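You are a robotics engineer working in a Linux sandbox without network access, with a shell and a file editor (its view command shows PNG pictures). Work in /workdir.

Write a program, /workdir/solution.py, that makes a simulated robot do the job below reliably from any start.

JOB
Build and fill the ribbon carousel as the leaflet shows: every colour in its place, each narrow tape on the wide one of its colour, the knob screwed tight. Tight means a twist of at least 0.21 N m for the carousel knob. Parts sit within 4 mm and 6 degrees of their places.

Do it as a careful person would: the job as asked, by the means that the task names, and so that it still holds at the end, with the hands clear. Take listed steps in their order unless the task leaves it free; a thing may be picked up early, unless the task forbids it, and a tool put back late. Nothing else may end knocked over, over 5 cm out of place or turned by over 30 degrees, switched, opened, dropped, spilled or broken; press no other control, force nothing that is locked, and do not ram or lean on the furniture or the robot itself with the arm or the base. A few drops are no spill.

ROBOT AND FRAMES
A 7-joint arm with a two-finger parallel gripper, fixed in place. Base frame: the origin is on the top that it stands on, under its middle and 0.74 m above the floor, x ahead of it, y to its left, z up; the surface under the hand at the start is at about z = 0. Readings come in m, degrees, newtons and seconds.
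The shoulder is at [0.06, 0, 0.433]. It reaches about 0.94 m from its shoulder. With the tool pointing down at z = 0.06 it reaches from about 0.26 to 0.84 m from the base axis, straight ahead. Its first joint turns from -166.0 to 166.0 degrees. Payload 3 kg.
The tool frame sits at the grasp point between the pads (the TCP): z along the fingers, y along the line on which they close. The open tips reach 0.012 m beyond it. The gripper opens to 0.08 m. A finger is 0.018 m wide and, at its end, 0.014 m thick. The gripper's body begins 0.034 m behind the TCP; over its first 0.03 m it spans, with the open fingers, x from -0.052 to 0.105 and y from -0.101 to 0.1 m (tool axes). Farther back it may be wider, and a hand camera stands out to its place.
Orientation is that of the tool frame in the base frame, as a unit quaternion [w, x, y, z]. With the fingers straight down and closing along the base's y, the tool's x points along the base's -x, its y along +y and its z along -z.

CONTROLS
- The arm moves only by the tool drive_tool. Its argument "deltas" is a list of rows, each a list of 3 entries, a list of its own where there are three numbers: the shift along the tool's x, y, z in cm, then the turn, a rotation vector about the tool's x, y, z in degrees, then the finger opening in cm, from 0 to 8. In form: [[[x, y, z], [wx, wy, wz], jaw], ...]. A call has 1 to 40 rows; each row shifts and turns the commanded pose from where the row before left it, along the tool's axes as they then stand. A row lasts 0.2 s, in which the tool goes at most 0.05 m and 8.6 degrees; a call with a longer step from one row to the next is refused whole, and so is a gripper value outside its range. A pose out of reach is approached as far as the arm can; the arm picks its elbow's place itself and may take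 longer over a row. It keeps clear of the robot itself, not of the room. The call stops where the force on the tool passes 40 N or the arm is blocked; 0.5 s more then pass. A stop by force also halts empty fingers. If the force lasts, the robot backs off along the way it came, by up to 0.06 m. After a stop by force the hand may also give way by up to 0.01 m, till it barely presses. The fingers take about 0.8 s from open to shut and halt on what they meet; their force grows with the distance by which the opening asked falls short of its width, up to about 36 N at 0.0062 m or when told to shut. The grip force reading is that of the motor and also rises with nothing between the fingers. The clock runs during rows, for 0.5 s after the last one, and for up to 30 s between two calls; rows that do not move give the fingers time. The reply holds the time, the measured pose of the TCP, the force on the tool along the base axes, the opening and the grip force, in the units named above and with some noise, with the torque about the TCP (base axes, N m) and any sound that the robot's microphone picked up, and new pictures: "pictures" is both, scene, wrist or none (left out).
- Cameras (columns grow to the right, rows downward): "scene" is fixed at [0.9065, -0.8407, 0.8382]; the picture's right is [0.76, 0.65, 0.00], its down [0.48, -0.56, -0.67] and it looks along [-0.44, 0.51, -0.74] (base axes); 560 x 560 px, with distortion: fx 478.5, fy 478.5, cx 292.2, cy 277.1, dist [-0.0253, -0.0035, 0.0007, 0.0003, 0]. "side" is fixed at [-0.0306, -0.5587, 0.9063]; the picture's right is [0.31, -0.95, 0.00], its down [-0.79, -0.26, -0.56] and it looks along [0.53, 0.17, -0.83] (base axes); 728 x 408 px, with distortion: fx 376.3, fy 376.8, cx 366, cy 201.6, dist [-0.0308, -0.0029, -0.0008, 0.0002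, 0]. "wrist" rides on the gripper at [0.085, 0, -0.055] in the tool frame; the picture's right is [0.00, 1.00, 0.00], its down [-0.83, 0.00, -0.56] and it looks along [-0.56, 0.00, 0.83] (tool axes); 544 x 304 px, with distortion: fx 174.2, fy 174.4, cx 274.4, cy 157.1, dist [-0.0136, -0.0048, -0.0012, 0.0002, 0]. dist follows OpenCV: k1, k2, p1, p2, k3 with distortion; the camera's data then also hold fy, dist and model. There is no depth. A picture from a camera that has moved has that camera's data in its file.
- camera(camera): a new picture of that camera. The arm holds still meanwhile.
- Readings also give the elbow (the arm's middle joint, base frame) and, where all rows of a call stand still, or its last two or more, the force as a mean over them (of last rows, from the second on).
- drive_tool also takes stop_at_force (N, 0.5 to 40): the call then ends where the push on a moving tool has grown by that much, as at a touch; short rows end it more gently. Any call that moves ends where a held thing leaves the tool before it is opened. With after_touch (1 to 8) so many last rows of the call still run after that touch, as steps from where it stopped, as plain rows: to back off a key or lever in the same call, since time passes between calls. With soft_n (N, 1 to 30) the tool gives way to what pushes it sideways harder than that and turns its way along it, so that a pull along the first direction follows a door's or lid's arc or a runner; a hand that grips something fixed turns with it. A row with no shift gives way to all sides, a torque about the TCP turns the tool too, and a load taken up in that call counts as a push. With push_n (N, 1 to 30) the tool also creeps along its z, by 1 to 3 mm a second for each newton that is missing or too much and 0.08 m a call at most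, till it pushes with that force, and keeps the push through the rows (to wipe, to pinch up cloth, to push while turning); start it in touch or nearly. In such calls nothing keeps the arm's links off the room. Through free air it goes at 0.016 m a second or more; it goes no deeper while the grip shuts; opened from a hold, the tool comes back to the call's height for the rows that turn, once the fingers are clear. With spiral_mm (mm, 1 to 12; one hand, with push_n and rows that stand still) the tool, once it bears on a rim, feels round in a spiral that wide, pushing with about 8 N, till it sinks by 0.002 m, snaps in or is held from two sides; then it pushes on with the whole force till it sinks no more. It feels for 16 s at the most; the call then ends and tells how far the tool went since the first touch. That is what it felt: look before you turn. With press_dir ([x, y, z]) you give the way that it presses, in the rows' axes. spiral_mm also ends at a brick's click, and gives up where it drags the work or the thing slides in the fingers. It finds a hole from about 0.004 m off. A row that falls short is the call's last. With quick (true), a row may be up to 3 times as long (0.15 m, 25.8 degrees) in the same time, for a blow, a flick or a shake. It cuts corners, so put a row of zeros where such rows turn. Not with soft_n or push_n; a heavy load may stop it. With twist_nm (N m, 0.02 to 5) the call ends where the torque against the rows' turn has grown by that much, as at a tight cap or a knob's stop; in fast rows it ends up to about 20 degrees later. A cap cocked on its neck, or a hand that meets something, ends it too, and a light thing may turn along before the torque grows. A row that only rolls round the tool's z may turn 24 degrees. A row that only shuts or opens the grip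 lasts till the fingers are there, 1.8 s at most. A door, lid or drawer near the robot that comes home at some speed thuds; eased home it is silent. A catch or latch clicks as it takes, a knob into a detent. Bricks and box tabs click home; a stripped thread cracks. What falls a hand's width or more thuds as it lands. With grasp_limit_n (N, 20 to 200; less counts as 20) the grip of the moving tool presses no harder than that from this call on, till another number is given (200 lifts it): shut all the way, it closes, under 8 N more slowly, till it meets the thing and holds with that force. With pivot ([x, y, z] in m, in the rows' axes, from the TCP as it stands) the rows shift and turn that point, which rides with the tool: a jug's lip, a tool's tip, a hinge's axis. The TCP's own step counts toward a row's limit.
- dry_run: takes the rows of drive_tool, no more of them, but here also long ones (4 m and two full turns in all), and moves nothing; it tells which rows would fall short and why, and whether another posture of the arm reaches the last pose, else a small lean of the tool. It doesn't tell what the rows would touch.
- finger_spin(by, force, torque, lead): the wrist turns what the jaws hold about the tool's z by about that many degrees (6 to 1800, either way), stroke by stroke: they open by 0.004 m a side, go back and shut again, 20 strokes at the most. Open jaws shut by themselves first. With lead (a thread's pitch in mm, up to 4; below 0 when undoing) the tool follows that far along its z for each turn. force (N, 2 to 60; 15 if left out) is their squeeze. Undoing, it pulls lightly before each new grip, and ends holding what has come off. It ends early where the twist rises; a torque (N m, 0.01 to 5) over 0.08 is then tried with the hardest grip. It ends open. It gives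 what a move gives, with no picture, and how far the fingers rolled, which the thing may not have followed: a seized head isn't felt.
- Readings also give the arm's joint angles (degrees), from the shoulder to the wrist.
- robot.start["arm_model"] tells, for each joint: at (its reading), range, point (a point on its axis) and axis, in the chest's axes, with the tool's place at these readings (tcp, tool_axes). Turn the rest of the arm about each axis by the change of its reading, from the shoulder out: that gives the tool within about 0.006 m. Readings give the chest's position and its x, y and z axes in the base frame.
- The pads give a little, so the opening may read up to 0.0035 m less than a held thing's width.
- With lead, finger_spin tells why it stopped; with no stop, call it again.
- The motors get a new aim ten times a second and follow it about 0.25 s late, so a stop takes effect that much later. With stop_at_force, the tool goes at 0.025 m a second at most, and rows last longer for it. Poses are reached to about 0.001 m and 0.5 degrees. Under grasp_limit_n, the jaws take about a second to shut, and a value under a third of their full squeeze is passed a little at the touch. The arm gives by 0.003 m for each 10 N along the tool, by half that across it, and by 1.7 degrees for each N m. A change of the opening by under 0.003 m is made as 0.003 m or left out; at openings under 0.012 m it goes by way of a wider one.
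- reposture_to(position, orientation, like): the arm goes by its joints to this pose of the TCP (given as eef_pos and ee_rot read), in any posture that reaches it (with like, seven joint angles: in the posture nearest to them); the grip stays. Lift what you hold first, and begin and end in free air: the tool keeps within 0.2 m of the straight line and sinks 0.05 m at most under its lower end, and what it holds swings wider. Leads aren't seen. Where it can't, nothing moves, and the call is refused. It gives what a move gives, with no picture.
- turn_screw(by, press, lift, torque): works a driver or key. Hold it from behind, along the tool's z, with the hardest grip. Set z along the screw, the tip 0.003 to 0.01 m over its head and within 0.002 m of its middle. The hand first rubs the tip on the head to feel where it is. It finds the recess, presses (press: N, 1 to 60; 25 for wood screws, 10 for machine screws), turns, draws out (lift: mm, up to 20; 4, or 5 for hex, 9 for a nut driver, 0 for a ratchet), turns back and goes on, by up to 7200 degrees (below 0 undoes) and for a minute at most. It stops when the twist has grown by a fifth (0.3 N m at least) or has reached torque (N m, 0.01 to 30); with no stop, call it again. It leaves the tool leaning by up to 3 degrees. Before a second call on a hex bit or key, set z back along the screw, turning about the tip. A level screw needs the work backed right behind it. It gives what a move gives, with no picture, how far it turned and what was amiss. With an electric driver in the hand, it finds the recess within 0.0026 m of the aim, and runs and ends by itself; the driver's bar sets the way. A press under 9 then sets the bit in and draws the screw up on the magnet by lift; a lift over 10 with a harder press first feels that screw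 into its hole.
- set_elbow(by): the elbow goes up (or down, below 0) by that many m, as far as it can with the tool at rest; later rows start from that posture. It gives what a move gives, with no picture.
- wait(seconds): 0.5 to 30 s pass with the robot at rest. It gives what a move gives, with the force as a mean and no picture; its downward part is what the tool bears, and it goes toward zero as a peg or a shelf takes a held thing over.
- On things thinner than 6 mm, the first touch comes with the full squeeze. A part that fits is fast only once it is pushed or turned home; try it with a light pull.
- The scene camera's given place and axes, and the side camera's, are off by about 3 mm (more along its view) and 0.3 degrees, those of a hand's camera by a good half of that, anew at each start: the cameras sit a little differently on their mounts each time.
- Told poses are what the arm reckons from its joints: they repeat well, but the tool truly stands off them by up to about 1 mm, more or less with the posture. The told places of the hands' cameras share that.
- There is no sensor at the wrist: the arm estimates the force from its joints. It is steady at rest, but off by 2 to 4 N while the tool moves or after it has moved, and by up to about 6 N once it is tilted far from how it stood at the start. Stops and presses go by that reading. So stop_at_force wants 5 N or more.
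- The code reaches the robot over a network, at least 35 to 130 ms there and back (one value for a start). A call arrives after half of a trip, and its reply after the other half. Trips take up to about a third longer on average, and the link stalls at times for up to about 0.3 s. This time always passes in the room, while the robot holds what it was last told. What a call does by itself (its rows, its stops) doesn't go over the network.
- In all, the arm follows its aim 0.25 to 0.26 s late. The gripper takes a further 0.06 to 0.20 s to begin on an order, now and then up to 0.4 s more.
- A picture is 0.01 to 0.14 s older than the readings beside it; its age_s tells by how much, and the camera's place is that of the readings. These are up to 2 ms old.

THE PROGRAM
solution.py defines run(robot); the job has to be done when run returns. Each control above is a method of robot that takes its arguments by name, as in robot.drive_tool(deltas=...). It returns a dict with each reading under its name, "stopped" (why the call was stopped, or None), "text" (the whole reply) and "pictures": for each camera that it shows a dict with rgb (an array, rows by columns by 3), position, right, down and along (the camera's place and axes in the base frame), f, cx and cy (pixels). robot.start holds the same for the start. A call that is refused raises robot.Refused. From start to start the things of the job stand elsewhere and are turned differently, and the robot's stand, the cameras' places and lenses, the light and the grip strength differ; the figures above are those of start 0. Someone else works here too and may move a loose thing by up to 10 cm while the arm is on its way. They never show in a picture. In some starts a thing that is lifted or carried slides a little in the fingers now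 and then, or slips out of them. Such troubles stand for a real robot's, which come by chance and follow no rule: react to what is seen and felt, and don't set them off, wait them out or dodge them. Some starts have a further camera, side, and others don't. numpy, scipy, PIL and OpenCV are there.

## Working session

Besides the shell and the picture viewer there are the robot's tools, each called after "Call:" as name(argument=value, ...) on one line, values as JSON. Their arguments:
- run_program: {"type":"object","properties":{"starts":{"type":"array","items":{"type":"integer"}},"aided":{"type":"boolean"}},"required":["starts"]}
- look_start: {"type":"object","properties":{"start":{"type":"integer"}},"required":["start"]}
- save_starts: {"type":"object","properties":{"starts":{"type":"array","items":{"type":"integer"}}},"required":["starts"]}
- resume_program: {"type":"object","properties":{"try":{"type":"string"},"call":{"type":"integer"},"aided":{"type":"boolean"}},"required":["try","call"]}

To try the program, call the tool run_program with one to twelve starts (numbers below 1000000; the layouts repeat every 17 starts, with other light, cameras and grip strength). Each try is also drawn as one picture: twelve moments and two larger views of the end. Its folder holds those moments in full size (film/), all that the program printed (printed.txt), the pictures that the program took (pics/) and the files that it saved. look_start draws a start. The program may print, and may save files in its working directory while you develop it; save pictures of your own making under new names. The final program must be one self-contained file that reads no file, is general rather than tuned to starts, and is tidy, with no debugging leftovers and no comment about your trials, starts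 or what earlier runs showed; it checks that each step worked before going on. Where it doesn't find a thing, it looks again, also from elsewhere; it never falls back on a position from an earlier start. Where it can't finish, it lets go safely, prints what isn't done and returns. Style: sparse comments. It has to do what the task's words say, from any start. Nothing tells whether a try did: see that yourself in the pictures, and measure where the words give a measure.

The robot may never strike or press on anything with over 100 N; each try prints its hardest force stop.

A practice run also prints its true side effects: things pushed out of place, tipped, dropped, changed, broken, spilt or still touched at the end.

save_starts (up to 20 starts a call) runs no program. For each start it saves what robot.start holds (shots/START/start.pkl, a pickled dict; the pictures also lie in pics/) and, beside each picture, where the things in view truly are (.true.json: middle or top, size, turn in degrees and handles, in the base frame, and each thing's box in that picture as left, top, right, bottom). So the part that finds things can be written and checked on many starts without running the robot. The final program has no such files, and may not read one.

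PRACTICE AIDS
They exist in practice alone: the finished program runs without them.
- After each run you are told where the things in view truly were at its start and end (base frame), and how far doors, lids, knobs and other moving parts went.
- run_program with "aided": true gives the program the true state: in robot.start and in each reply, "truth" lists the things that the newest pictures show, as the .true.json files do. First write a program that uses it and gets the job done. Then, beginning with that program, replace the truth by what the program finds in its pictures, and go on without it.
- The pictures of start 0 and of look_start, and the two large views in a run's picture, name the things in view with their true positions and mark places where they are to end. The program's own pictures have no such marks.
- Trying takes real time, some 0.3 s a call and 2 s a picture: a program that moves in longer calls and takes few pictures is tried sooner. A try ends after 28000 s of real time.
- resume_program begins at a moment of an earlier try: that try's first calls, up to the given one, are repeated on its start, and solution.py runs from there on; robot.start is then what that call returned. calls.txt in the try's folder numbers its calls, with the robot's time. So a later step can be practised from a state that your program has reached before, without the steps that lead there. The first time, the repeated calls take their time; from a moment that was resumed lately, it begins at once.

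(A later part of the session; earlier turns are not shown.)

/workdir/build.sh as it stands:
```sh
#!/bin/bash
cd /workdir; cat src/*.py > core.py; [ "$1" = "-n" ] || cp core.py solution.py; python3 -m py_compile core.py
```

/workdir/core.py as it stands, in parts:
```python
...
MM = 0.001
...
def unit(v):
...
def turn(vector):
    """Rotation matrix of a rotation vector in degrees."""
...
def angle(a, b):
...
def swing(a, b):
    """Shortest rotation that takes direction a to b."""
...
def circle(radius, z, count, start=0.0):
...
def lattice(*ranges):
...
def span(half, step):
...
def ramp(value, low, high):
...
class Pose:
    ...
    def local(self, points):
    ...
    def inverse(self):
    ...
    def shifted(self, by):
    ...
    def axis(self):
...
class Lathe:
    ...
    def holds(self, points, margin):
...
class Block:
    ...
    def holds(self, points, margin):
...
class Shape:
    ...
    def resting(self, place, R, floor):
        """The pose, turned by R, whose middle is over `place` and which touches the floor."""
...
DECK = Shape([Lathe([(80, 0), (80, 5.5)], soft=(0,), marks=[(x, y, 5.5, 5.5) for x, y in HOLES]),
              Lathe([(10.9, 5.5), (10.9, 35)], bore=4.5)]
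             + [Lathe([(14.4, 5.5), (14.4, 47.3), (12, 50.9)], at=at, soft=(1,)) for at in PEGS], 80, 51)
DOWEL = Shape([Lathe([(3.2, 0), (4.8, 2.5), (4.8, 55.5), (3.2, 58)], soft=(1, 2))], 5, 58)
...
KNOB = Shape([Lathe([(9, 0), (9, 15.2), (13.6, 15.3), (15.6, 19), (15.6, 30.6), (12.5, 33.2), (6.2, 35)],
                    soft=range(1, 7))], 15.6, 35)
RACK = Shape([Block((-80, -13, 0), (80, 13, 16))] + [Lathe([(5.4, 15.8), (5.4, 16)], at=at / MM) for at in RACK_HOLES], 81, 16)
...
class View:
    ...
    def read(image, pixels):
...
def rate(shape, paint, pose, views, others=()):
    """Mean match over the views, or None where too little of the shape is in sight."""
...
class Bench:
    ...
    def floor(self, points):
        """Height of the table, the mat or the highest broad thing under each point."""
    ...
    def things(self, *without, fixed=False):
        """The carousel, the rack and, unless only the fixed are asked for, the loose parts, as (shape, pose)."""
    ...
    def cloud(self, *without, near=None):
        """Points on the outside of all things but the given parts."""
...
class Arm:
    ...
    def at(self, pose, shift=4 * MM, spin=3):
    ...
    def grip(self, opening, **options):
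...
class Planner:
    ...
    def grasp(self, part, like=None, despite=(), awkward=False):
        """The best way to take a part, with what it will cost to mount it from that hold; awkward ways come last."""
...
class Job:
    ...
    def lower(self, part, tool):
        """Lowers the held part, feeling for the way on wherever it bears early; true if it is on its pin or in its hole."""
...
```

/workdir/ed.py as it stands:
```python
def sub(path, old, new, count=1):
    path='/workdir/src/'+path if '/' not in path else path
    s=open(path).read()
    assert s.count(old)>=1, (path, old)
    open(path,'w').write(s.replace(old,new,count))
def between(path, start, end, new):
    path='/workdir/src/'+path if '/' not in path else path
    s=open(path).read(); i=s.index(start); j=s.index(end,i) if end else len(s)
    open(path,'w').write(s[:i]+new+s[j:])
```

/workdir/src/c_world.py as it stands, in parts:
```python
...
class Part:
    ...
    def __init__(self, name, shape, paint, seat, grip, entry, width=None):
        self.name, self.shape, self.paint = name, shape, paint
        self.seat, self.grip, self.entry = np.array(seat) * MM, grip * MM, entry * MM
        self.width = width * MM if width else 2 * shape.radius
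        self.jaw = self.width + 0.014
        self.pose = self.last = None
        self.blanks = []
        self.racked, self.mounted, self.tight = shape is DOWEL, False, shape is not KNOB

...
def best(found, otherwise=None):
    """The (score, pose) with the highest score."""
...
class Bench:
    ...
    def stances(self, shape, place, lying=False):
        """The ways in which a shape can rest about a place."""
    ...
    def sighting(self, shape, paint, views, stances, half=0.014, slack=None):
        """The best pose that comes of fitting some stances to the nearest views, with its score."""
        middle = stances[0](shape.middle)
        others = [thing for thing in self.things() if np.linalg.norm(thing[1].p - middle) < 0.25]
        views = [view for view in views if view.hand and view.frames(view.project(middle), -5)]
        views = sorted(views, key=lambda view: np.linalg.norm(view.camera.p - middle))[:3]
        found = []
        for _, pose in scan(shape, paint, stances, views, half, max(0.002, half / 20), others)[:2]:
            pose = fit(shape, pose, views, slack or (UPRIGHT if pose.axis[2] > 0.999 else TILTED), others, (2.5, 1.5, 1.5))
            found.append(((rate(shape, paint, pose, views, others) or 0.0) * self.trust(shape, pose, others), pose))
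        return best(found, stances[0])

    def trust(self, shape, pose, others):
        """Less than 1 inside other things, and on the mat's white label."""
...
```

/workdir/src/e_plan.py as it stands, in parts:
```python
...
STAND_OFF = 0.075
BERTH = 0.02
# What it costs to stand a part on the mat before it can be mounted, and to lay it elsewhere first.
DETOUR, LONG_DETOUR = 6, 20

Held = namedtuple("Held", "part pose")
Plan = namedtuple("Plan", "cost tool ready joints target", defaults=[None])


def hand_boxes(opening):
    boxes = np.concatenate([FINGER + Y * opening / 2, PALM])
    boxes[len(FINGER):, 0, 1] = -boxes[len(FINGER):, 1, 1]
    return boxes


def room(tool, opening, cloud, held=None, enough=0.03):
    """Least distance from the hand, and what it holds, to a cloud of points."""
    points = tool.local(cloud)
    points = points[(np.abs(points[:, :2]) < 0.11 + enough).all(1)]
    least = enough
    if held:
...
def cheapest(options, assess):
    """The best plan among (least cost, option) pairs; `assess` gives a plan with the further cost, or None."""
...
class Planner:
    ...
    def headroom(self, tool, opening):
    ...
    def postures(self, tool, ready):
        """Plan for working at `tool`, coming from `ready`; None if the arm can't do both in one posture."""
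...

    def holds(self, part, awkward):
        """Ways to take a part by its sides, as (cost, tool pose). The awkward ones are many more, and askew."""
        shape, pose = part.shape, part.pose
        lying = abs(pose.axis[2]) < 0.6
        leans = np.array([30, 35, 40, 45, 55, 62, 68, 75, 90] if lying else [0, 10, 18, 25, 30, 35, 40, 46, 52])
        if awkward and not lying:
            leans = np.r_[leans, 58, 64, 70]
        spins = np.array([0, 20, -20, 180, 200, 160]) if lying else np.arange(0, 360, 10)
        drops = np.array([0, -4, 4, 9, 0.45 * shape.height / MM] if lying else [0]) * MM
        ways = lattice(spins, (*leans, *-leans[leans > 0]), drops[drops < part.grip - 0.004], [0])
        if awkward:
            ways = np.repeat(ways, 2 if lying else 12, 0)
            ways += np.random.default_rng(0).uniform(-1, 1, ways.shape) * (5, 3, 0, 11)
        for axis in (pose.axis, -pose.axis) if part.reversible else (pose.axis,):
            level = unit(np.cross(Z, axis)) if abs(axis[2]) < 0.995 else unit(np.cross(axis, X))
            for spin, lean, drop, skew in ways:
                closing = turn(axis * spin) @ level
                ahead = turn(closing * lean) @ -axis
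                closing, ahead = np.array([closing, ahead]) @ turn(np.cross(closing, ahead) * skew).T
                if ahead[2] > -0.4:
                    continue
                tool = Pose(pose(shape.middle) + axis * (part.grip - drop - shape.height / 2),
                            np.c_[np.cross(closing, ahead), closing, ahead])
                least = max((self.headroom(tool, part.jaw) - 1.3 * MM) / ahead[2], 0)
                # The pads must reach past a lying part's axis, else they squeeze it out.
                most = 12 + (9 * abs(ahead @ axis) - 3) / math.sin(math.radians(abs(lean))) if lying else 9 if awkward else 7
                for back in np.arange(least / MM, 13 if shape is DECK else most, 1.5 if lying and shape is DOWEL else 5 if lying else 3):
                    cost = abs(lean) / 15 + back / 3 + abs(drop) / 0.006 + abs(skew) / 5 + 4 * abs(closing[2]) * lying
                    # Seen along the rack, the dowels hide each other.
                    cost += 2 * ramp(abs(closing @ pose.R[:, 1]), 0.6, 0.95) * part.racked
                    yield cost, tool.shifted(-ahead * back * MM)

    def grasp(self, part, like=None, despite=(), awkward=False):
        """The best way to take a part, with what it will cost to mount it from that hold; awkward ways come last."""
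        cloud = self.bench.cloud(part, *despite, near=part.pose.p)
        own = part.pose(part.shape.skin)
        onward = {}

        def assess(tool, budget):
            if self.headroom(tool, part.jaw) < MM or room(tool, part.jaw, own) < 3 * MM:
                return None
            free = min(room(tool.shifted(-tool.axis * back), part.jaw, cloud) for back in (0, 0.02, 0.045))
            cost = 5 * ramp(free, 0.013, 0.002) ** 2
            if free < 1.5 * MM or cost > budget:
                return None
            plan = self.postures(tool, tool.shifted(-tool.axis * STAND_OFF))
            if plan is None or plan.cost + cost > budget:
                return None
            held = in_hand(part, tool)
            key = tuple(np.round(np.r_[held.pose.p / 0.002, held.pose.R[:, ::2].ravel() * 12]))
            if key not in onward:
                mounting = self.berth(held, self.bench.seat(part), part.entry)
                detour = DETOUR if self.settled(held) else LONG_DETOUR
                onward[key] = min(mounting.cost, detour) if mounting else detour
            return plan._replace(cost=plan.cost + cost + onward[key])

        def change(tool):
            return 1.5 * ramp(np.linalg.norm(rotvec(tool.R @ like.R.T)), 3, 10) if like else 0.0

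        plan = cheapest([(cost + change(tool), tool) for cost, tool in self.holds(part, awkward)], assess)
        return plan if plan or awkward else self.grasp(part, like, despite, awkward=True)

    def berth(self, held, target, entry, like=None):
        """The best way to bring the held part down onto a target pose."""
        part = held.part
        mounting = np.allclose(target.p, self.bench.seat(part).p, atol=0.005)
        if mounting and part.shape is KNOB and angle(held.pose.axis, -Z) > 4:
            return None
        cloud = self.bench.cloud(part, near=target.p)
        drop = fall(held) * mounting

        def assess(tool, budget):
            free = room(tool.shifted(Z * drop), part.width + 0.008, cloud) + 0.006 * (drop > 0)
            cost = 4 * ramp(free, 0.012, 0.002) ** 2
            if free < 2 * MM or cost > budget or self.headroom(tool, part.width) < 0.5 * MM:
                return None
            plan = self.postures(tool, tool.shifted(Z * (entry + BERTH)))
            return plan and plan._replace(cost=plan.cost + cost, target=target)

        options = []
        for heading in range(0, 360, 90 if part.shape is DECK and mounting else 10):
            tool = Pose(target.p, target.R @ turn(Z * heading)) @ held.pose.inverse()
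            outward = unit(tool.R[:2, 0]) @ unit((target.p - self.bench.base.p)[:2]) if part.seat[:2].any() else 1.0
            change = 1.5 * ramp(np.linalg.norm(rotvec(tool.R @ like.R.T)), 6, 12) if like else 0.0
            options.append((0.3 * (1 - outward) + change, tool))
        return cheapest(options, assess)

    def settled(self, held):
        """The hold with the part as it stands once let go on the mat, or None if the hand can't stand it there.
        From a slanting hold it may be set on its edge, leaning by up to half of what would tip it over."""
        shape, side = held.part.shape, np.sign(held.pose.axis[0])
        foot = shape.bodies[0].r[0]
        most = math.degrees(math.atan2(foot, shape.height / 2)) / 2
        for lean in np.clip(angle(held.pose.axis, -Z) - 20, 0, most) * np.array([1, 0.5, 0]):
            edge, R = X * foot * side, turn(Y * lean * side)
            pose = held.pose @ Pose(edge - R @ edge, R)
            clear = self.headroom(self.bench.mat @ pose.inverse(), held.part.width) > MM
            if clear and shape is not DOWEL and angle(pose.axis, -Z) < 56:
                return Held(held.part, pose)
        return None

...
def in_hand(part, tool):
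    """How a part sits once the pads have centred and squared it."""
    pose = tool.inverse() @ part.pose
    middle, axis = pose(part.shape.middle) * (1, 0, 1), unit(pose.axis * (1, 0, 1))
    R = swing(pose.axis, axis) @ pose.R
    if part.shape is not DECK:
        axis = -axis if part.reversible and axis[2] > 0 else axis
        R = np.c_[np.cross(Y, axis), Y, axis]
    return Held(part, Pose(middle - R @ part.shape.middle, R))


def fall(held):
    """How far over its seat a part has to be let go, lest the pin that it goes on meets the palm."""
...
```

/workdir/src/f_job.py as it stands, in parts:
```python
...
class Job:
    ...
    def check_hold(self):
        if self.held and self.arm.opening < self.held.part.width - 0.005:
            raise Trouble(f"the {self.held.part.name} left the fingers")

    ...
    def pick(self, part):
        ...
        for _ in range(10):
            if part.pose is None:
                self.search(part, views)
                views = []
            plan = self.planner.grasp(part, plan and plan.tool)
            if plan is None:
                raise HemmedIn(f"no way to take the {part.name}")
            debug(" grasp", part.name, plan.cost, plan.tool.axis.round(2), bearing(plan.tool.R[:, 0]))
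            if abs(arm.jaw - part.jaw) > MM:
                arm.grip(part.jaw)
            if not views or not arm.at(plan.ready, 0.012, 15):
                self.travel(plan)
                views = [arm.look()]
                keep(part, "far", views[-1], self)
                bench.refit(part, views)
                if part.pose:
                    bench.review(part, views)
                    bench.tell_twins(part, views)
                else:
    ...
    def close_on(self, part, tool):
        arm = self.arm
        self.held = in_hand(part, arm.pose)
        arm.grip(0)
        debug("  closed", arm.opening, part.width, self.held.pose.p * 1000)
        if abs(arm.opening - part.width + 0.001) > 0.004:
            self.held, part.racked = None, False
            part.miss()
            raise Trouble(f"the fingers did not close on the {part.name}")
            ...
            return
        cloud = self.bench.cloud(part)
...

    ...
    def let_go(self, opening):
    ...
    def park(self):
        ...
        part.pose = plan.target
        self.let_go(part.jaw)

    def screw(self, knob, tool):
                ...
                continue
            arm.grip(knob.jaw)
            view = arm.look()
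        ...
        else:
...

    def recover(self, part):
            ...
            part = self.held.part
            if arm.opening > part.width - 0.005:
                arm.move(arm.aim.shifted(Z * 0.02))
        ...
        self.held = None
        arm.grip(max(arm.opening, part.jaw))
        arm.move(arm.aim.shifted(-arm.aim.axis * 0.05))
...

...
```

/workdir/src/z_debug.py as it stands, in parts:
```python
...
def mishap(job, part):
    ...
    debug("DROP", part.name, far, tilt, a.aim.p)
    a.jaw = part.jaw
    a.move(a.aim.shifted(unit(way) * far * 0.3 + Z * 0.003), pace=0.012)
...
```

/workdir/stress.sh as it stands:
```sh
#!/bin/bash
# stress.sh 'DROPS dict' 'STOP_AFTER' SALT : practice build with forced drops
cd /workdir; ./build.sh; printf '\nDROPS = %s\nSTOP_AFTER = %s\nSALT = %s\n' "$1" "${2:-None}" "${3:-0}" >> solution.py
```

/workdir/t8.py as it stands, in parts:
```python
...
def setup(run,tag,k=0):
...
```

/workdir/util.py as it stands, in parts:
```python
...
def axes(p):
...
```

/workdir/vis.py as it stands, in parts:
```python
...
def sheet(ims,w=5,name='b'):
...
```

```bash
cd /workdir && ./build.sh && cat > t26.py <<'EOF'
# hemmed dowels: top-view maps
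from t8 import *
cases=[('032_start41','dowel 1',2),('032_start42','dowel 2',2),('032_start42','dowel 4',2),('032_start44','dowel 2',2),('032_start47','dowel 2',2)]
def topmap(b,p,extra=()):
    im=np.full((260,260,3),60,np.uint8); c=p.pose(p.shape.middle)
    def px(q): l=(q-c)@b.mat.R; return np.int32(np.c_[130+l[:,0]*1000,130-l[:,1]*1000])
    cl=b.cloud(p,near=c); cl=cl[np.argsort(cl[:,2])]
    for q,z in zip(px(cl),cl[:,2]): cv2.circle(im,tuple(map(int,q)),1,(int(min(255,80+z*2500)),120,int(max(0,255-z*3000))),-1)
    for q in px(p.pose(p.shape.skin)): cv2.circle(im,tuple(map(int,q)),1,(0,255,0),-1)
    for e in extra:
        for q in px(e): cv2.circle(im,tuple(map(int,q)),1,(255,255,0),-1)
    return im
if __name__=='__main__':
    ims=[]
    for run,tag,k in cases:
        b,a,pl,p=setup(run,tag,k)
        print(run,tag,b.mat.local(p.pose(p.shape.middle)).round(3),(p.pose.axis@b.mat.R).round(2))
        ims.append(topmap(b,p))
    sheet(ims,5)
EOF
python3 t26.py
```

```text
032_start41 dowel 1 [-0.147 -0.105  0.004] [0.53 0.85 0.01]
032_start42 dowel 2 [-0.048 -0.133  0.004] [ 0.95 -0.31 -0.  ]
032_start42 dowel 4 [ 0.015 -0.115  0.004] [ 0.68  0.73 -0.03]
032_start44 dowel 2 [-0.023 -0.115  0.004] [ 0.9   0.42 -0.05]
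032_start47 dowel 2 [ 0.108 -0.09   0.004] [-0.53  0.84  0.02]
```

View /workdir/view/b.png

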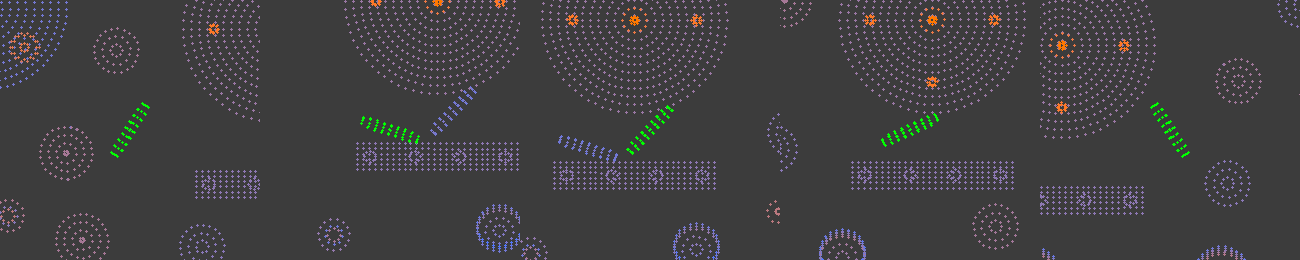

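```bash
cd /workdir && cat > t27.py <<'EOF'
# Monte Carlo: share of dowels lying near the rack that can be taken
from t26 import *
from multiprocessing import Pool
RUNS=['027_start40','027_start41','027_start42','031_start44','031_start47','031_start49','031_start50','027_start51']
def scene(i):
    rng=np.random.default_rng(i); k=rng.integers(4)
    b,a,pl,p=setup(RUNS[i%8],f'dowel {k+1}'); p.racked=False; p.pose=None
    cloud=b.cloud(p); 
    while True:
        place=b.mat((rng.uniform(-.13,.13),rng.uniform(-.21,-.03),0)); fl=b.floor(place)
        if abs(fl-.025)<.002: continue
        pose=DOWEL.resting(place,turn(Z*rng.uniform(0,180))@turn(Y*90),fl)
        sk=pose(DOWEL.skin)
        if not any(s.holds(at.local(sk)).any() for s,at in b.things() if s is not RACK or True) or (fl>.02 and not any(s.holds(at.local(sk),.0005).any() for s,at in b.things())): break
    p.pose=pose; return b,a,pl,p
def attempt(pl,p):
    if pl.grasp(p): return 'S'
    if hasattr(p,'endwise'):
        p.endwise=True; plan=pl.grasp(p); p.endwise=False
        if plan: return 'E'
    return '-'
def one(i):
    b,a,pl,p=scene(i); t=time.time(); r=attempt(pl,p)
    if r=='-':
        for q in b.parts[:4]:
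            if q is not p: q.mounted,q.racked,q.pose=True,False,None
        r=attempt(pl,p).lower()
    return i,r,time.time()-t,topmap(b,p) if r=='-' else None
if __name__=='__main__':
    with Pool(2) as P: res=P.map(one,range(int(sys.argv[1])),1)
    print(''.join(r[1] for r in res),'max time',max(r[2] for r in res)); print([r[0] for r in res if r[1]=='-'])
    ims=[cv2.resize(r[3],None,fx=.6,fy=.6,interpolation=cv2.INTER_AREA) for r in res if r[1]=='-']
    if ims: sheet(ims[:24],8)
EOF
time python3 t27.py 80
```

```text
SSSSSSSSSS--SSS--S-S-SS--SSSS--SSSS-S-SSSSSS-SSSsSS--S-SSSSS-sS-SS-SsSSS-SSSs-S- max time 41.90911364555359
[10, 11, 15, 16, 18, 20, 23, 24, 29, 30, 35, 37, 44, 51, 52, 54, 60, 63, 66, 72, 77, 79]
real	2m55.430s
user	5m11.349s
sys	0m0.351s
```

View /workdir/view/b.png

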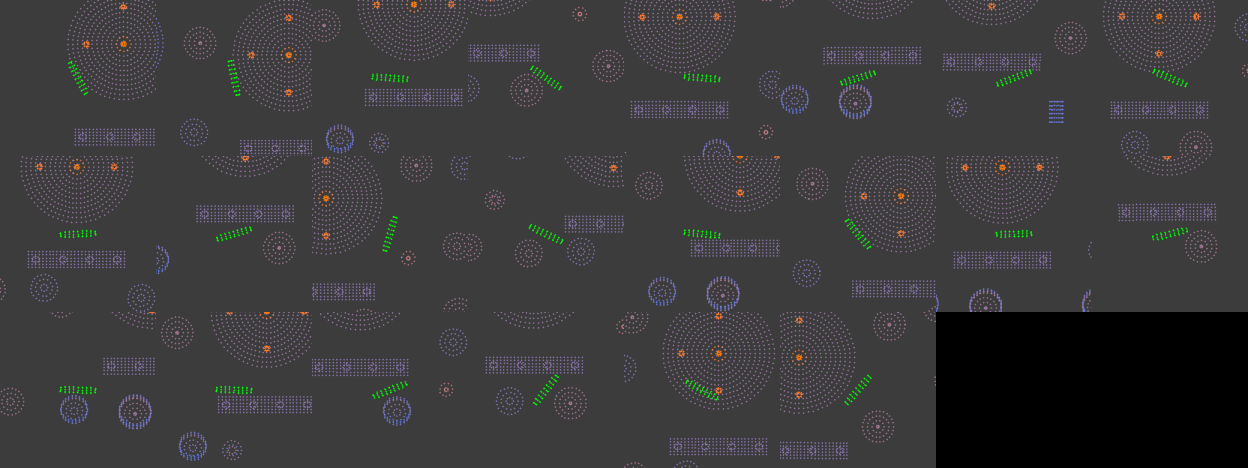

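```bash
cd /workdir && python3 - <<'EOF'
from ed import *
sub('c_world.py','''        self.jaw = self.width + 0.014
''','')
sub('c_world.py','''            found.append(((rate(shape, paint, pose, views, others) or 0.0) * self.trust(shape, pose, others), pose))
        return best(found, stances[0])
''','''            score = (rate(shape, paint, pose, views, others) or 0.0) * self.trust(shape, pose, others)
            found.append((score, self.bedded(shape, pose)))
        return best(found, stances[0])

    def bedded(self, shape, pose):
        """The pose, raised if the thing seems to reach into what it lies on."""
        middle = pose(shape.middle)
        sunk = self.floor(middle) + shape.radius - middle[2]
        return pose.shifted(Z * sunk) if abs(pose.axis[2]) < 0.1 and 0 < sunk < 0.003 else pose
''')
sub('e_plan.py','''BERTH = 0.02
''','''BERTH = 0.02
PLAY = 0.014
''')
sub('e_plan.py','''Held = namedtuple("Held", "part pose")
Plan = namedtuple("Plan", "cost tool ready joints target", defaults=[None])
''','''Plan = namedtuple("Plan", "cost tool ready joints target", defaults=[None])


class Held(namedtuple("Held", "part pose")):
    """A part and its pose in the tool's axes."""

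    @property
    def endwise(self):
        return abs(self.pose.axis[1]) > 0.7

    @property
    def width(self):
        return self.part.shape.height if self.endwise else self.part.width
''')
sub('e_plan.py','''    def holds(self, part, awkward):''','''    def side_holds(self, part, awkward):''')
sub('e_plan.py','''least = max((self.headroom(tool, part.jaw) - 1.3 * MM) / ahead[2], 0)''','''least = max((self.headroom(tool, part.width + PLAY) - 1.3 * MM) / ahead[2], 0)''')
between('e_plan.py','''    def grasp(self''','''            plan = self.postures(tool, tool.shifted(-tool.axis * STAND_OFF))''','''    def end_holds(self, part):
        """Ways to take a lying part by its ends, as (cost, tool pose); they only serve to lay it elsewhere."""
        shape, pose = part.shape, part.pose
        if abs(pose.axis[2]) > 0.4:
            return
        for way, skew, side, lean in lattice((1, -1), span(12.1, 4), span(6.1, 2), span(21, 10)):
            if abs(side) + shape.height / MM / 2 * abs(math.sin(math.radians(skew))) > 6.5:
                continue
            closing = turn(Z * skew) @ pose.axis * way
            ahead = turn(closing * lean) @ unit(closing * closing[2] - Z)
            R = np.c_[np.cross(closing, ahead), closing, ahead]
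            tool = Pose(pose(shape.middle) + R[:, 0] * side * MM, R)
            least = max((self.headroom(tool, shape.height + PLAY) - 1.3 * MM) / ahead[2], 0)
            for back in np.arange(least / MM, 11, 2):
                yield abs(skew) / 4 + abs(side) / 3 + abs(lean) / 10 + back / 3, tool.shifted(-ahead * back * MM)

    def grasp(self, part, like=None, despite=()):
        """The best way to take a part, with what it will cost to mount it from that hold."""
        cloud = self.bench.cloud(part, *despite, near=part.pose.p)
        own = part.pose(part.shape.skin)
        onward = {}

        def assess(tool, budget):
            jaw = Held(part, tool.inverse() @ part.pose).width + PLAY
            if self.headroom(tool, jaw) < MM or room(tool, jaw, own) < 3 * MM:
                return None
            free = min(room(tool.shifted(-tool.axis * back), jaw, cloud) for back in (0, 0.02, 0.045))
            cost = 5 * ramp(free, 0.013, 0.002) ** 2
            if free < 1.5 * MM or cost > budget:
                return None
''')
sub('e_plan.py','''        plan = cheapest([(cost + change(tool), tool) for cost, tool in self.holds(part, awkward)], assess)
        return plan if plan or awkward else self.grasp(part, like, despite, awkward=True)
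''','''        plans = (cheapest([(cost + change(tool), tool) for cost, tool in holds], assess)
                 for holds in (self.side_holds(part, False), self.end_holds(part), self.side_holds(part, True)))
        return next(filter(None, plans), None)
''')
sub('e_plan.py','''        if mounting and part.shape is KNOB and angle(held.pose.axis, -Z) > 4:''','''        if mounting and (held.endwise or part.shape is KNOB and angle(held.pose.axis, -Z) > 4):''')
sub('e_plan.py','''        drop = fall(held) * mounting
''','''        drop = fall(held) if mounting else 0.0
''')
sub('e_plan.py','''part.width + 0.008, cloud)''','''held.width + 0.008, cloud)''')
sub('e_plan.py','''self.headroom(tool, part.width) < 0.5 * MM''','''self.headroom(tool, held.width) < 0.5 * MM''')
sub('e_plan.py','''pose.inverse(), held.part.width) > MM''','''pose.inverse(), held.width) > MM''')
sub('e_plan.py','''    pose = tool.inverse() @ part.pose
    middle, axis = pose(part.shape.middle) * (1, 0, 1), unit(pose.axis * (1, 0, 1))
    R = swing(pose.axis, axis) @ pose.R
    if part.shape is not DECK:
''','''    pose = tool.inverse() @ part.pose
    middle, axis = pose(part.shape.middle) * (1, 0, 1), unit(pose.axis * (1, 0, 1))
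    if Held(part, pose).endwise:
        R = pose.R
    elif part.shape is DECK:
        R = swing(pose.axis, axis) @ pose.R
    else:
''')
sub('f_job.py','''self.arm.opening < self.held.part.width - 0.005''','''self.arm.opening < self.held.width - 0.005''')
sub('f_job.py','''            if abs(arm.jaw - part.jaw) > MM:
                arm.grip(part.jaw)
''','''            jaw = in_hand(part, plan.tool).width + PLAY
            if abs(arm.jaw - jaw) > MM:
                arm.grip(jaw)
''')
sub('f_job.py','''abs(arm.opening - part.width + 0.001)''','''abs(arm.opening - self.held.width + 0.001)''')
sub('f_job.py','''        self.let_go(part.jaw)''','''        self.let_go(self.held.width + PLAY)''')
sub('f_job.py','''arm.grip(knob.jaw)''','''arm.grip(knob.width + PLAY)''')
sub('f_job.py','''            if arm.opening > part.width - 0.005:''','''            if arm.opening > self.held.width - 0.005:''')
sub('f_job.py','''arm.grip(max(arm.opening, part.jaw))''','''arm.grip(max(arm.opening, part.width + PLAY))''')
sub('z_debug.py','''a.jaw = part.jaw''','''a.jaw = job.held.width + PLAY''')
import re
s=open('t27.py').read()
s=s[:s.index('def attempt')]+'''def attempt(pl,p):
    plan=pl.grasp(p)
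    return '-' if not plan else 'E' if in_hand(p,plan.tool).endwise else 'S'
'''+s[s.index('def one'):]
open('t27.py','w').write(s)
EOF
grep -n "\.jaw" src/*.py | grep -v "arm.jaw\|self.jaw\|a.jaw"; ./build.sh -n; time python3 t27.py 80
```

```text
SSSSSSSSSSEESSSE-SESESS--SSSSEeSSSSES-SESSSSESSSsSSEES-SSSSSEsSESSESsSSS-SSSsESE max time 12.544369220733643
[16, 23, 24, 37, 54, 72]
real	2m19.829s
user	4m28.096s
sys	0m0.261s
```

View /workdir/view/b.png

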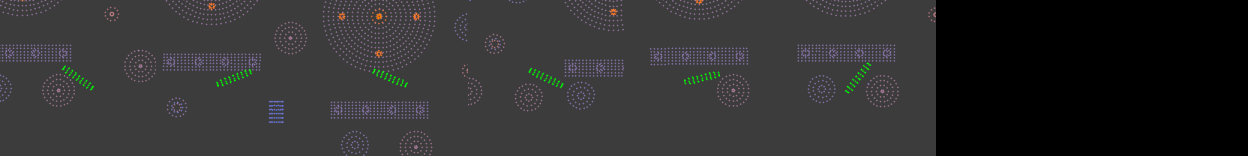

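```bash
cd /workdir && python3 - <<'EOF'
from ed import *
between('e_plan.py','''        ways = lattice(spins''','''                least = max((self.headroom(tool, part.width''','''        ways = lattice(spins, (*leans, *-leans[leans > 0]), drops[drops < part.grip - 0.004], [0], [0])
        if awkward:
            ways = np.repeat(ways, 5 if lying else 12, 0)
            ways += np.random.default_rng(0).uniform(-1, 1, ways.shape) * ((5, 3, 0.004, 20, 4) if lying else (5, 3, 0, 11, 0))
        for axis in (pose.axis, -pose.axis) if part.reversible else (pose.axis,):
            level = unit(np.cross(Z, axis)) if abs(axis[2]) < 0.995 else unit(np.cross(axis, X))
            for spin, lean, drop, skew, aside in ways:
                closing = turn(axis * spin) @ level
                ahead = turn(closing * lean) @ -axis
                closing, ahead = np.array([closing, ahead]) @ turn(np.cross(closing, axis if lying else ahead) * skew).T
                if ahead[2] > -0.4:
                    continue
                tool = Pose(pose(shape.middle) + axis * (part.grip - drop - shape.height / 2) + closing * aside * MM,
                            np.c_[np.cross(closing, ahead), closing, ahead])
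''')
s=open('t27.py').read().replace("res=P.map(one,range(int(sys.argv[1])),1)","res=P.map(one,eval(sys.argv[1]),1)")
open('t27.py','w').write(s)
EOF
sed -n '/def side_holds/,/def end_holds/p' src/e_plan.py; ./build.sh -n; time python3 t27.py '[16,23,24,37,54,72]'; python3 t24.py 2>&1 | tail -5
```

```text
    def side_holds(self, part, awkward):
        """Ways to take a part by its sides, as (cost, tool pose). The awkward ones are many more, and askew."""
        shape, pose = part.shape, part.pose
        lying = abs(pose.axis[2]) < 0.6
        leans = np.array([30, 35, 40, 45, 55, 62, 68, 75, 90] if lying else [0, 10, 18, 25, 30, 35, 40, 46, 52])
        if awkward and not lying:
            leans = np.r_[leans, 58, 64, 70]
        spins = np.array([0, 20, -20, 180, 200, 160]) if lying else np.arange(0, 360, 10)
        drops = np.array([0, -4, 4, 9, 0.45 * shape.height / MM] if lying else [0]) * MM
        ways = lattice(spins, (*leans, *-leans[leans > 0]), drops[drops < part.grip - 0.004], [0], [0])
        if awkward:
            ways = np.repeat(ways, 5 if lying else 12, 0)
            ways += np.random.default_rng(0).uniform(-1, 1, ways.shape) * ((5, 3, 0.004, 20, 4) if lying else (5, 3, 0, 11, 0))
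        for axis in (pose.axis, -pose.axis) if part.reversible else (pose.axis,):
            level = unit(np.cross(Z, axis)) if abs(axis[2]) < 0.995 else unit(np.cross(axis, X))
            for spin, lean, drop, skew, aside in ways:
                closing = turn(axis * spin) @ level
                ahead = turn(closing * lean) @ -axis
                closing, ahead = np.array([closing, ahead]) @ turn(np.cross(closing, axis if lying else ahead) * skew).T
                if ahead[2] > -0.4:
                    continue
                tool = Pose(pose(shape.middle) + axis * (part.grip - drop - shape.height / 2) + closing * aside * MM,
                            np.c_[np.cross(closing, ahead), closing, ahead])
                least = max((self.headroom(tool, part.width + PLAY) - 1.3 * MM) / ahead[2], 0)
                # The pads must reach past a lying part's axis, else they squeeze it out.
                most = 12 + (9 * abs(ahead @ axis) - 3) / math.sin(math.radians(abs(lean))) if lying else 9 if awkward else 7
                for back in np.arange(least / MM, 13 if shape is DECK else most, 1.5 if lying and shape is DOWEL else 5 if lying else 3):
                    cost = abs(lean) / 15 + back / 3 + abs(drop) / 0.006 + abs(skew) / 5 + 4 * abs(closing[2]) * lying
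                    # Seen along the rack, the dowels hide each other.
                    cost += 2 * ramp(abs(closing @ pose.R[:, 1]), 0.6, 0.95) * part.racked
                    yield cost, tool.shifted(-ahead * back * MM)

    def end_holds(self, part):
S--SSS max time 3.67113995552063
[23, 24]
026_start34 12.7 [ 0.68  0.23 -0.7 ] 10 [-38.  72.  25.  70.  51.  16.  84.] 0.018 held [-13.   0.   8.] 62 mount 4.5 park 1.3 31.2
026_start34 12.7 [ 0.69  0.29 -0.67] 12 [-41.  73.  26.  70.  52.  22.  79.] 0.037 held [-13.  -0.  14.] 64 mount 3.5 park 1.7 31.3
024_start17 11.1 [ 0.68  0.17 -0.71] 9 [-38.  72.  26.  72.  51.  10.  84.] 0.034 held [-13.  -0.   7.] 62 mount 4.5 park 1.3 37.0
020_start0 list index out of range
019_start0 10.9 [ 0.69  0.17 -0.7 ] 10 [-39.  73.  28.  72.  52.  10.  82.] 0.039 held [-13.  -0.   7.] 62 mount 4.5 park 1.3 38.0
real	0m8.063s
user	0m14.719s
sys	0m0.172s
```

```bash
cd /workdir; ./stress.sh '{"dowel":0.6}' '"teal spool"' 1; tail -3 solution.py
```

```text
DROPS = {"dowel":0.6}
STOP_AFTER = "teal spool"
SALT = 1
```

Call:
run_program(starts=[41,42,44,47])

```text
start 41: the program ran to its end; ended at 288 s after 154 calls; force stops 0; side effects: none; picture: runs/033_start41/film.png
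truly, at the start (base frame, m): spool dowel middle [0.545, -0.06, 0.038], turned 45.0 degrees; ribbon spool middle [0.421, -0.139, 0.022], turned 45.0 degrees; spool dowel middle [0.577, -0.029, 0.038], turned 45.0 degrees; ribbon spool middle [0.642, -0.045, 0.022], turned 125.0 degrees; spool dowel middle [0.608, 0.003, 0.038], turned 45.0 degrees; ribbon spool middle [0.576, 0.213, 0.022], turned 154.0 degrees; spool dowel middle [0.64, 0.035, 0.038], turned 45.0 degrees; ribbon spool middle [0.494, -0.189, 0.022], turned 80.0 degrees; carousel deck middle [0.264, -0.094, 0.035], turned 45.0 degrees; wide washi tape roll middle [0.764, 0.238, 0.022], turned 48.0 degrees; narrow washi tape roll middle [0.584, -0.109, 0.017], turned -164.0 degrees; wide washi tape roll middle [0.385, -0.031, 0.022], turned 68.0 degrees; narrow washi tape roll middle [0.653, 0.414, 0.017], turned 113.0 degrees; wide washi tape roll middle [0.848, 0.208, 0.022], turned -47.0 degrees; narrow washi tape roll middle [0.768, 0.086, 0.017], turned -123.0 degrees; wide washi tape roll middle [0.676, 0.183, 0.022], turned -17.0 degrees
truly, at the end (base frame, m): spool dowel middle [0.527, 0.141, 0.044], turned 19.0 degrees; ribbon spool middle [0.421, -0.138, 0.022], turned 45.0 degrees; spool dowel middle [0.439, 0.141, 0.044], turned 48.0 degrees; ribbon spool middle [0.642, -0.045, 0.022], turned 125.0 degrees; spool dowel middle [0.439, 0.053, 0.044], turned 59.0 degrees; ribbon spool middle [0.576, 0.213, 0.022], turned 154.0 degrees; spool dowel middle [0.527, 0.053, 0.044], turned 20.0 degrees; ribbon spool middle [0.494, -0.189, 0.022], turned 80.0 degrees; carousel deck middle [0.264, -0.094, 0.035], turned 45.0 degrees; wide washi tape roll middle [0.764, 0.238, 0.022], turned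 48.0 degrees; narrow washi tape roll middle [0.583, -0.108, 0.017], turned -164.0 degrees; wide washi tape roll middle [0.385, -0.031, 0.022], turned 68.0 degrees; narrow washi tape roll middle [0.653, 0.414, 0.017], turned 113.0 degrees; wide washi tape roll middle [0.848, 0.208, 0.022], turned -47.0 degrees; narrow washi tape roll middle [0.768, 0.086, 0.017], turned -123.0 degrees; wide washi tape roll middle [0.676, 0.183, 0.022], turned -17.0 degrees
dowel 1: the dowel 1 left the fingers; trying again
dowel 1: the hand was held up; trying again
dowel 4: the dowel 4 left the fingers; trying again
Not done: teal spool, orange spool, purple spool, red spool, deck, wide green tape, wide yellow tape, wide blue tape, wide pink tape, narrow green tape, narrow yellow tape, narrow blue tape, narrow pink tape, sleeve, knob.

start 42: the program ran to its end; ended at 916 s after 398 calls; force stops 0; side effects: none; picture: runs/033_start42/film.png
truly, at the start (base frame, m): spool dowel middle [0.478, 0.342, 0.038], turned 90.0 degrees; ribbon spool middle [0.436, 0.176, 0.022], turned -142.0 degrees; spool dowel middle [0.478, 0.387, 0.038], turned 90.0 degrees; ribbon spool middle [0.269, 0.554, 0.022], turned 80.0 degrees; spool dowel middle [0.478, 0.432, 0.038], turned 90.0 degrees; ribbon spool middle [0.36, 0.646, 0.022], turned 120.0 degrees; spool dowel middle [0.478, 0.477, 0.038], turned 90.0 degrees; ribbon spool middle [0.531, 0.166, 0.022], turned -171.0 degrees; carousel deck middle [0.303, 0.12, 0.035], turned 90.0 degrees; wide washi tape roll middle [0.236, 0.787, 0.022], turned -157.0 degrees; narrow washi tape roll middle [0.55, 0.472, 0.015], turned -142.0 degrees; wide washi tape roll middle [0.464, 0.035, 0.022], turned 93.0 degrees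; narrow washi tape roll middle [0.258, 0.663, 0.017], turned 57.0 degrees; wide washi tape roll middle [0.31, 0.785, 0.022], turned -177.0 degrees; narrow washi tape roll middle [0.435, 0.565, 0.017], turned -136.0 degrees; wide washi tape roll middle [0.52, 0.618, 0.022], turned -91.0 degrees
truly, at the end (base frame, m): spool dowel middle [0.323, 0.472, 0.044], turned -157.0 degrees; ribbon spool middle [0.436, 0.176, 0.022], turned -142.0 degrees; spool dowel middle [0.458, 0.41, 0.014], turned -180.0 degrees; ribbon spool middle [0.269, 0.554, 0.022], turned 80.0 degrees; spool dowel middle [0.323, 0.348, 0.044], turned -2.0 degrees; ribbon spool middle [0.36, 0.646, 0.022], turned 120.0 degrees; spool dowel middle [0.385, 0.41, 0.044], turned -71.0 degrees; ribbon spool middle [0.531, 0.166, 0.022], turned -171.0 degrees; carousel deck middle [0.303, 0.12, 0.035], turned 90.0 degrees; wide washi tape roll middle [0.236, 0.787, 0.022], turned -157.0 degrees; narrow washi tape roll middle [0.55, 0.472, 0.015], turned -142.0 degrees; wide washi tape roll middle [0.464, 0.035, 0.022], turned 93.0 degrees; narrow washi tape roll middle [0.258, 0.663, 0.017], turned 57.0 degrees; wide washi tape roll middle [0.31, 0.785, 0.022], turned -177.0 degrees; narrow washi tape roll middle [0.435, 0.565, 0.017], turned -136.0 degrees; wide washi tape roll middle [0.52, 0.618, 0.022], turned -91.0 degrees
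dowel 1: the dowel 1 left the fingers; trying again
dowel 2: the dowel 2 left the fingers; trying again
dowel 4: the dowel 4 left the fingers; trying again
Stopped: a step of the leaflet could not be finished.
Not done: dowel 2, teal spool, orange spool, purple spool, red spool, deck, wide green tape, wide yellow tape, wide blue tape, wide pink tape, narrow green tape, narrow yellow tape, narrow blue tape, narrow pink tape, sleeve, knob.

start 44: the program ran to its end; ended at 332 s after 157 calls; force stops 0; side effects: none; picture: runs/033_start44/film.png
truly, at the start (base frame, m): spool dowel middle [0.428, -0.458, 0.038], turned 90.0 degrees; ribbon spool middle [0.253, -0.538, 0.022], turned 15.0 degrees; spool dowel middle [0.428, -0.413, 0.038], turned 90.0 degrees; ribbon spool middle [0.465, -0.169, 0.022], turned -71.0 degrees; spool dowel middle [0.428, -0.368, 0.038], turned 90.0 degrees; ribbon spool middle [0.218, -0.24, 0.022], turned 90.0 degrees; spool dowel middle [0.428, -0.323, 0.038], turned 90.0 degrees; ribbon spool middle [0.486, -0.62, 0.022], turned 34.0 degrees; carousel deck middle [0.253, -0.68, 0.035], turned 90.0 degrees; wide washi tape roll middle [0.479, -0.327, 0.022], turned -42.0 degrees; narrow washi tape roll middle [0.401, -0.548, 0.017], turned 140.0 degrees; wide washi tape roll middle [0.506, -0.48, 0.018], turned 137.0 degrees; narrow washi tape roll middle [0.218, -0.16, 0.017], turned 90.0 degrees; wide washi tape roll middle [0.352, -0.173, 0.022], turned 148.0 degrees; narrow washi tape roll middle [0.28, -0.107, 0.017], turned 177.0 degrees; wide washi tape roll middle [0.216, 0.0, 0.019], turned 15.0 degrees
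truly, at the end (base frame, m): spool dowel middle [0.273, -0.328, 0.044], turned -95.0 degrees; ribbon spool middle [0.253, -0.538, 0.022], turned 15.0 degrees; spool dowel middle [0.211, -0.39, 0.044], turned -73.0 degrees; ribbon spool middle [0.465, -0.169, 0.022], turned -71.0 degrees; spool dowel middle [0.273, -0.452, 0.044], turned 105.0 degrees; ribbon spool middle [0.218, -0.24, 0.022], turned 90.0 degrees; spool dowel middle [0.335, -0.39, 0.044], turned -80.0 degrees; ribbon spool middle [0.486, -0.62, 0.022], turned 34.0 degrees; carousel deck middle [0.253, -0.68, 0.035], turned 90.0 degrees; wide washi tape roll middle [0.479, -0.327, 0.022], turned -42.0 degrees; narrow washi tape roll middle [0.401, -0.548, 0.017], turned 140.0 degrees; wide washi tape roll middle [0.506, -0.48, 0.018], turned 137.0 degrees; narrow washi tape roll middle [0.218, -0.16, 0.017], turned 90.0 degrees; wide washi tape roll middle [0.352, -0.173, 0.022], turned 148.0 degrees; narrow washi tape roll middle [0.28, -0.107, 0.017], turned 177.0 degrees; wide washi tape roll middle [0.216, 0.0, 0.019], turned 15.0 degrees
dowel 2: the dowel 2 left the fingers; trying again
dowel 3: the dowel 3 left the fingers; trying again
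Not done: teal spool, orange spool, purple spool, red spool, deck, wide green tape, wide yellow tape, wide blue tape, wide pink tape, narrow green tape, narrow yellow tape, narrow blue tape, narrow pink tape, sleeve, knob.

start 47: the program ran to its end; ended at 542 s after 264 calls; force stops 0; side effects: none; picture: runs/033_start47/film.png
truly, at the start (base frame, m): spool dowel middle [0.442, -0.428, 0.038], turned 0.0 degrees; ribbon spool middle [0.36, -0.218, 0.022], turned 0.0 degrees; spool dowel middle [0.487, -0.428, 0.038], turned 0.0 degrees; ribbon spool middle [0.67, -0.503, 0.02], turned -104.0 degrees; spool dowel middle [0.532, -0.428, 0.038], turned 0.0 degrees; ribbon spool middle [0.774, -0.322, 0.022], turned 23.0 degrees; spool dowel middle [0.577, -0.428, 0.038], turned 0.0 degrees; ribbon spool middle [0.482, -0.504, 0.019], turned -1.0 degrees; carousel deck middle [0.22, -0.253, 0.035], turned 0.0 degrees; wide washi tape roll middle [0.686, -0.309, 0.022], turned -30.0 degrees; narrow washi tape roll middle [0.381, -0.501, 0.014], turned -60.0 degrees; wide washi tape roll middle [0.274, -0.487, 0.022], turned -67.0 degrees; narrow washi tape roll middle [0.748, -0.233, 0.017], turned -91.0 degrees; wide washi tape roll middle [0.854, -0.285, 0.022], turned 83.0 degrees; narrow washi tape roll middle [0.676, -0.411, 0.017], turned 48.0 degrees; wide washi tape roll middle [0.359, -0.324, 0.022], turned 120.0 degrees
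truly, at the end (base frame, m): spool dowel middle [0.572, -0.273, 0.044], turned -171.0 degrees; ribbon spool middle [0.36, -0.218, 0.022], turned 0.0 degrees; spool dowel middle [0.51, -0.211, 0.044], turned 165.0 degrees; ribbon spool middle [0.67, -0.503, 0.02], turned -104.0 degrees; spool dowel middle [0.448, -0.273, 0.044], turned -150.0 degrees; ribbon spool middle [0.774, -0.322, 0.022], turned 23.0 degrees; spool dowel middle [0.51, -0.335, 0.044], turned 14.0 degrees; ribbon spool middle [0.284, -0.388, 0.022], turned 10.0 degrees; carousel deck middle [0.22, -0.253, 0.035], turned 0.0 degrees; wide washi tape roll middle [0.686, -0.309, 0.022], turned -30.0 degrees; narrow washi tape roll middle [0.381, -0.501, 0.014], turned -60.0 degrees; wide washi tape roll middle [0.274, -0.487, 0.022], turned -67.0 degrees; narrow washi tape roll middle [0.748, -0.233, 0.017], turned -91.0 degrees; wide washi tape roll middle [0.854, -0.285, 0.022], turned 83.0 degrees; narrow washi tape roll middle [0.676, -0.411, 0.017], turned 48.0 degrees; wide washi tape roll middle [0.359, -0.324, 0.022], turned 120.0 degrees
dowel 2: the dowel 2 left the fingers; trying again
dowel 3: the dowel 3 left the fingers; trying again
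dowel 4: the dowel 4 left the fingers; trying again
dowel 3: the dowel 3 is not to be seen; trying again
Not done: teal spool, orange spool, purple spool, red spool, deck, wide green tape, wide yellow tape, wide blue tape, wide pink tape, narrow green tape, narrow yellow tape, narrow blue tape, narrow pink tape, sleeve, knob.
```

```bash
cd /workdir && ./build.sh; f(){ grep -E "^== |DROP|HEMMED|TROUBLE|spot|stock|closed|grasp|SHORT" runs/033_start$1/log.txt | cut -c1-120 | awk '{k=$1" "$2" "$3; if(k!=p) print; p=k}'; }; f 41 | sed -n '5,16p'; echo; f 42 | awk '/== dowel 2/{c++} c>=2' | grep -v grasp | head -34;  echo; f 47 | awk '/== dowel 3/{c++} c>=2' | grep -v grasp | head -34
```

```text
  closed 0.009 0.01 [0.11, 0.0, 37.7]
DROP dowel 1 0.02 25 [0.5391, -0.0492, 0.1568]
TROUBLE the dowel 1 left the fingers [0.5371, -0.0442, 0.1601] 0.0
== dowel 1 call 26 t 63.2
stock dowel 1 [0.55, 0.28, 0.23] 0.549
 grasp dowel 1 34.06 [0.0, -0.01, -1.0] -63.408
  spot dowel 1 0.69 [0.2088, -0.3701, 0.1367] [0.4522, -0.1281, 0.0143] 90.336
 grasp dowel 1 34.323 [0.0, -0.01, -1.0] -63.494
  spot dowel 1 0.739 [0.487, -0.8886, 0.5319] [0.4527, -0.129, 0.0148] 90.314
  closed 0.008 0.01 [41.78, -0.0, 7.92]
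== dowel 1 call 45 t 107.2
 grasp dowel 1 12.962 [-0.68, 0.19, -0.71] 164.321

== dowel 2 call 67 t 134.6
stock dowel 2 [0.53, 0.41, 0.24] 0.534
HEMMED dowel 2 [0.4587, 0.3815, 0.0141] [-0.0, 1.0, 0.0]
== dowel 3 call 73 t 149.5
  closed 0.009 0.01 [0.08, -0.0, 38.4]
== dowel 4 call 89 t 188.3
  closed 0.009 0.01 [-0.53, -0.0, 37.8]
DROP dowel 4 0.048 25 [0.4482, 0.4639, 0.1853]
TROUBLE the dowel 4 left the fingers [0.4354, 0.4577, 0.1879] 0.0
== dowel 4 call 104 t 207.2
stock dowel 4 [0.58, 0.32, 0.28] 0.583
HEMMED dowel 4 [0.4706, 0.4205, 0.0145] [-0.84, 0.54, -0.01]
== dowel 2 call 110 t 221.1
  spot dowel 2 0.431 [3.17, -6.55, -0.0] [0.4619, 0.3749, 0.0141] 89.772
HEMMED dowel 2 [0.4619, 0.3749, 0.0141] [-0.03, 1.0, 0.0]
  spot dowel 2 0.507 [-2.81, 7.15, -0.22] [0.4591, 0.3821, 0.0139] 89.772
== dowel 2 call 119 t 254.6
stock dowel 2 [0.32, 0.21, 0.19] 0.315
HEMMED dowel 2 [0.4597, 0.3816, 0.0133] [-0.01, 1.0, 0.02]
  spot dowel 2 0.53 [-0.06, 0.41, -0.01] [0.4597, 0.382, 0.0133] 88.61
== dowel 2 call 159 t 345.7
stock dowel 2 [0.33, 0.21, 0.19] 0.334
  spot dowel 2 0.588 [0.35, 45.05, -23.22] [0.4586, 0.4099, 0.009] 0.079
  spot dowel 2 0.582 [-1.8, -44.51, 21.57] [0.4568, 0.3654, 0.0306] 91.055
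  spot dowel 2 0.533 [4.95, 14.76, -16.12] [0.4617, 0.3801, 0.0144] 90.848
HEMMED dowel 2 [0.4617, 0.3801, 0.0144] [-0.03, 1.0, -0.01]
  spot dowel 2 0.532 [-2.87, 1.74, -0.01] [0.4589, 0.3819, 0.0144] 90.835
== dowel 2 call 209 t 474.2
stock dowel 2 [0.32, 0.22, 0.21] 0.07
  spot dowel 2 0.411 [-9.49, 6.4, 15.45] [0.4545, 0.3296, 0.0298] 90.161
  spot dowel 4 0.543 [3.61, 16.77, 0.5] [0.4742, 0.4373, 0.015] 92.017
  spot dowel 2 0.335 [12.08, 19.07, -16.14] [0.4666, 0.3487, 0.0137] 89.387
stock dowel 2 [0.58, 0.07, 0.02] 0.577
  spot dowel 2 0.516 [2.51, -40.02, 20.61] [0.4622, 0.3663, 0.03] 90.848

== dowel 3 call 116 t 220.6
stock dowel 3 [0.41, 0.18, 0.18] 0.411
HEMMED dowel 3 [0.5475, -0.5176, 0.0053] [-0.81, 0.58, -0.0]
== dowel 4 call 122 t 235.3
  closed 0.009 0.01 [-0.02, 0.0, 38.1]
DROP dowel 4 0.0 0 [0.5775, -0.4284, 0.1219]
TROUBLE the dowel 4 left the fingers [0.5781, -0.4288, 0.1251] 0.0
== dowel 4 call 135 t 259.7
stock dowel 4 [0.43, 0.22, 0.18] 0.43
  spot dowel 4 0.613 [-4.6, 15.32, 0.87] [0.573, -0.4132, 0.0102] 15.797
  spot dowel 4 0.727 [0.67, 2.91, -0.34] [0.5737, -0.4103, 0.0098] 15.808
  closed 0.009 0.01 [-6.14, 0.0, 37.56]
== dowel 4 call 164 t 318.8
stock dowel 4 [0.5, 0.35, 0.33] 0.504
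  spot dowel 4 0.684 [1.35, -0.06, 0.23] [0.5456, -0.3679, 0.0357] 89.758
  spot dowel 4 0.713 [0.66, -1.05, 0.39] [0.5462, -0.3689, 0.0361] 89.754
  closed 0.009 0.01 [-31.08, -0.0, 36.52]
== dowel 3 call 186 t 380.9
HEMMED dowel 3 [0.5475, -0.5176, 0.0053] [-0.81, 0.58, -0.0]
  spot dowel 3 0.425 [0.68, -1.52, 6.94] [0.5482, -0.5191, 0.0122] 86.114
== dowel 3 call 192 t 395.1
stock dowel 3 [0.24, 0.17, 0.11] 0.052
TROUBLE the dowel 3 is not to be seen [0.1621, -0.3064, 0.1695] 0.018
== dowel 3 call 227 t 469.8
stock dowel 3 [0.41, 0.17, 0.08] 0.408
HEMMED dowel 3 [0.55, -0.52, 0.0] [-0.7703, 0.5879, 0.247]
  spot teal spool 0.896 [0.08, 1.07, 0.08] [0.4819, -0.5006, 0.006] 14.392
  spot teal spool 0.845 [0.69, 0.23, -0.01] [0.4826, -0.5003, 0.006] 14.548
  closed 0.05 0.052 [-0.09, -0.0, 21.32]
== dowel 3 call 247 t 516.4
  spot dowel 3 0.401 [0.04, -1.15, -0.02] [0.55, -0.52, 0.0] 75.692
  spot dowel 3 0.376 [-0.8669, 0.8703, 0.0371] [0.55, -0.52, 0.0] 75.698
  closed 0.009 0.01 [-33.51, 0.0, 27.72]
== end call 263 t 541.1
```

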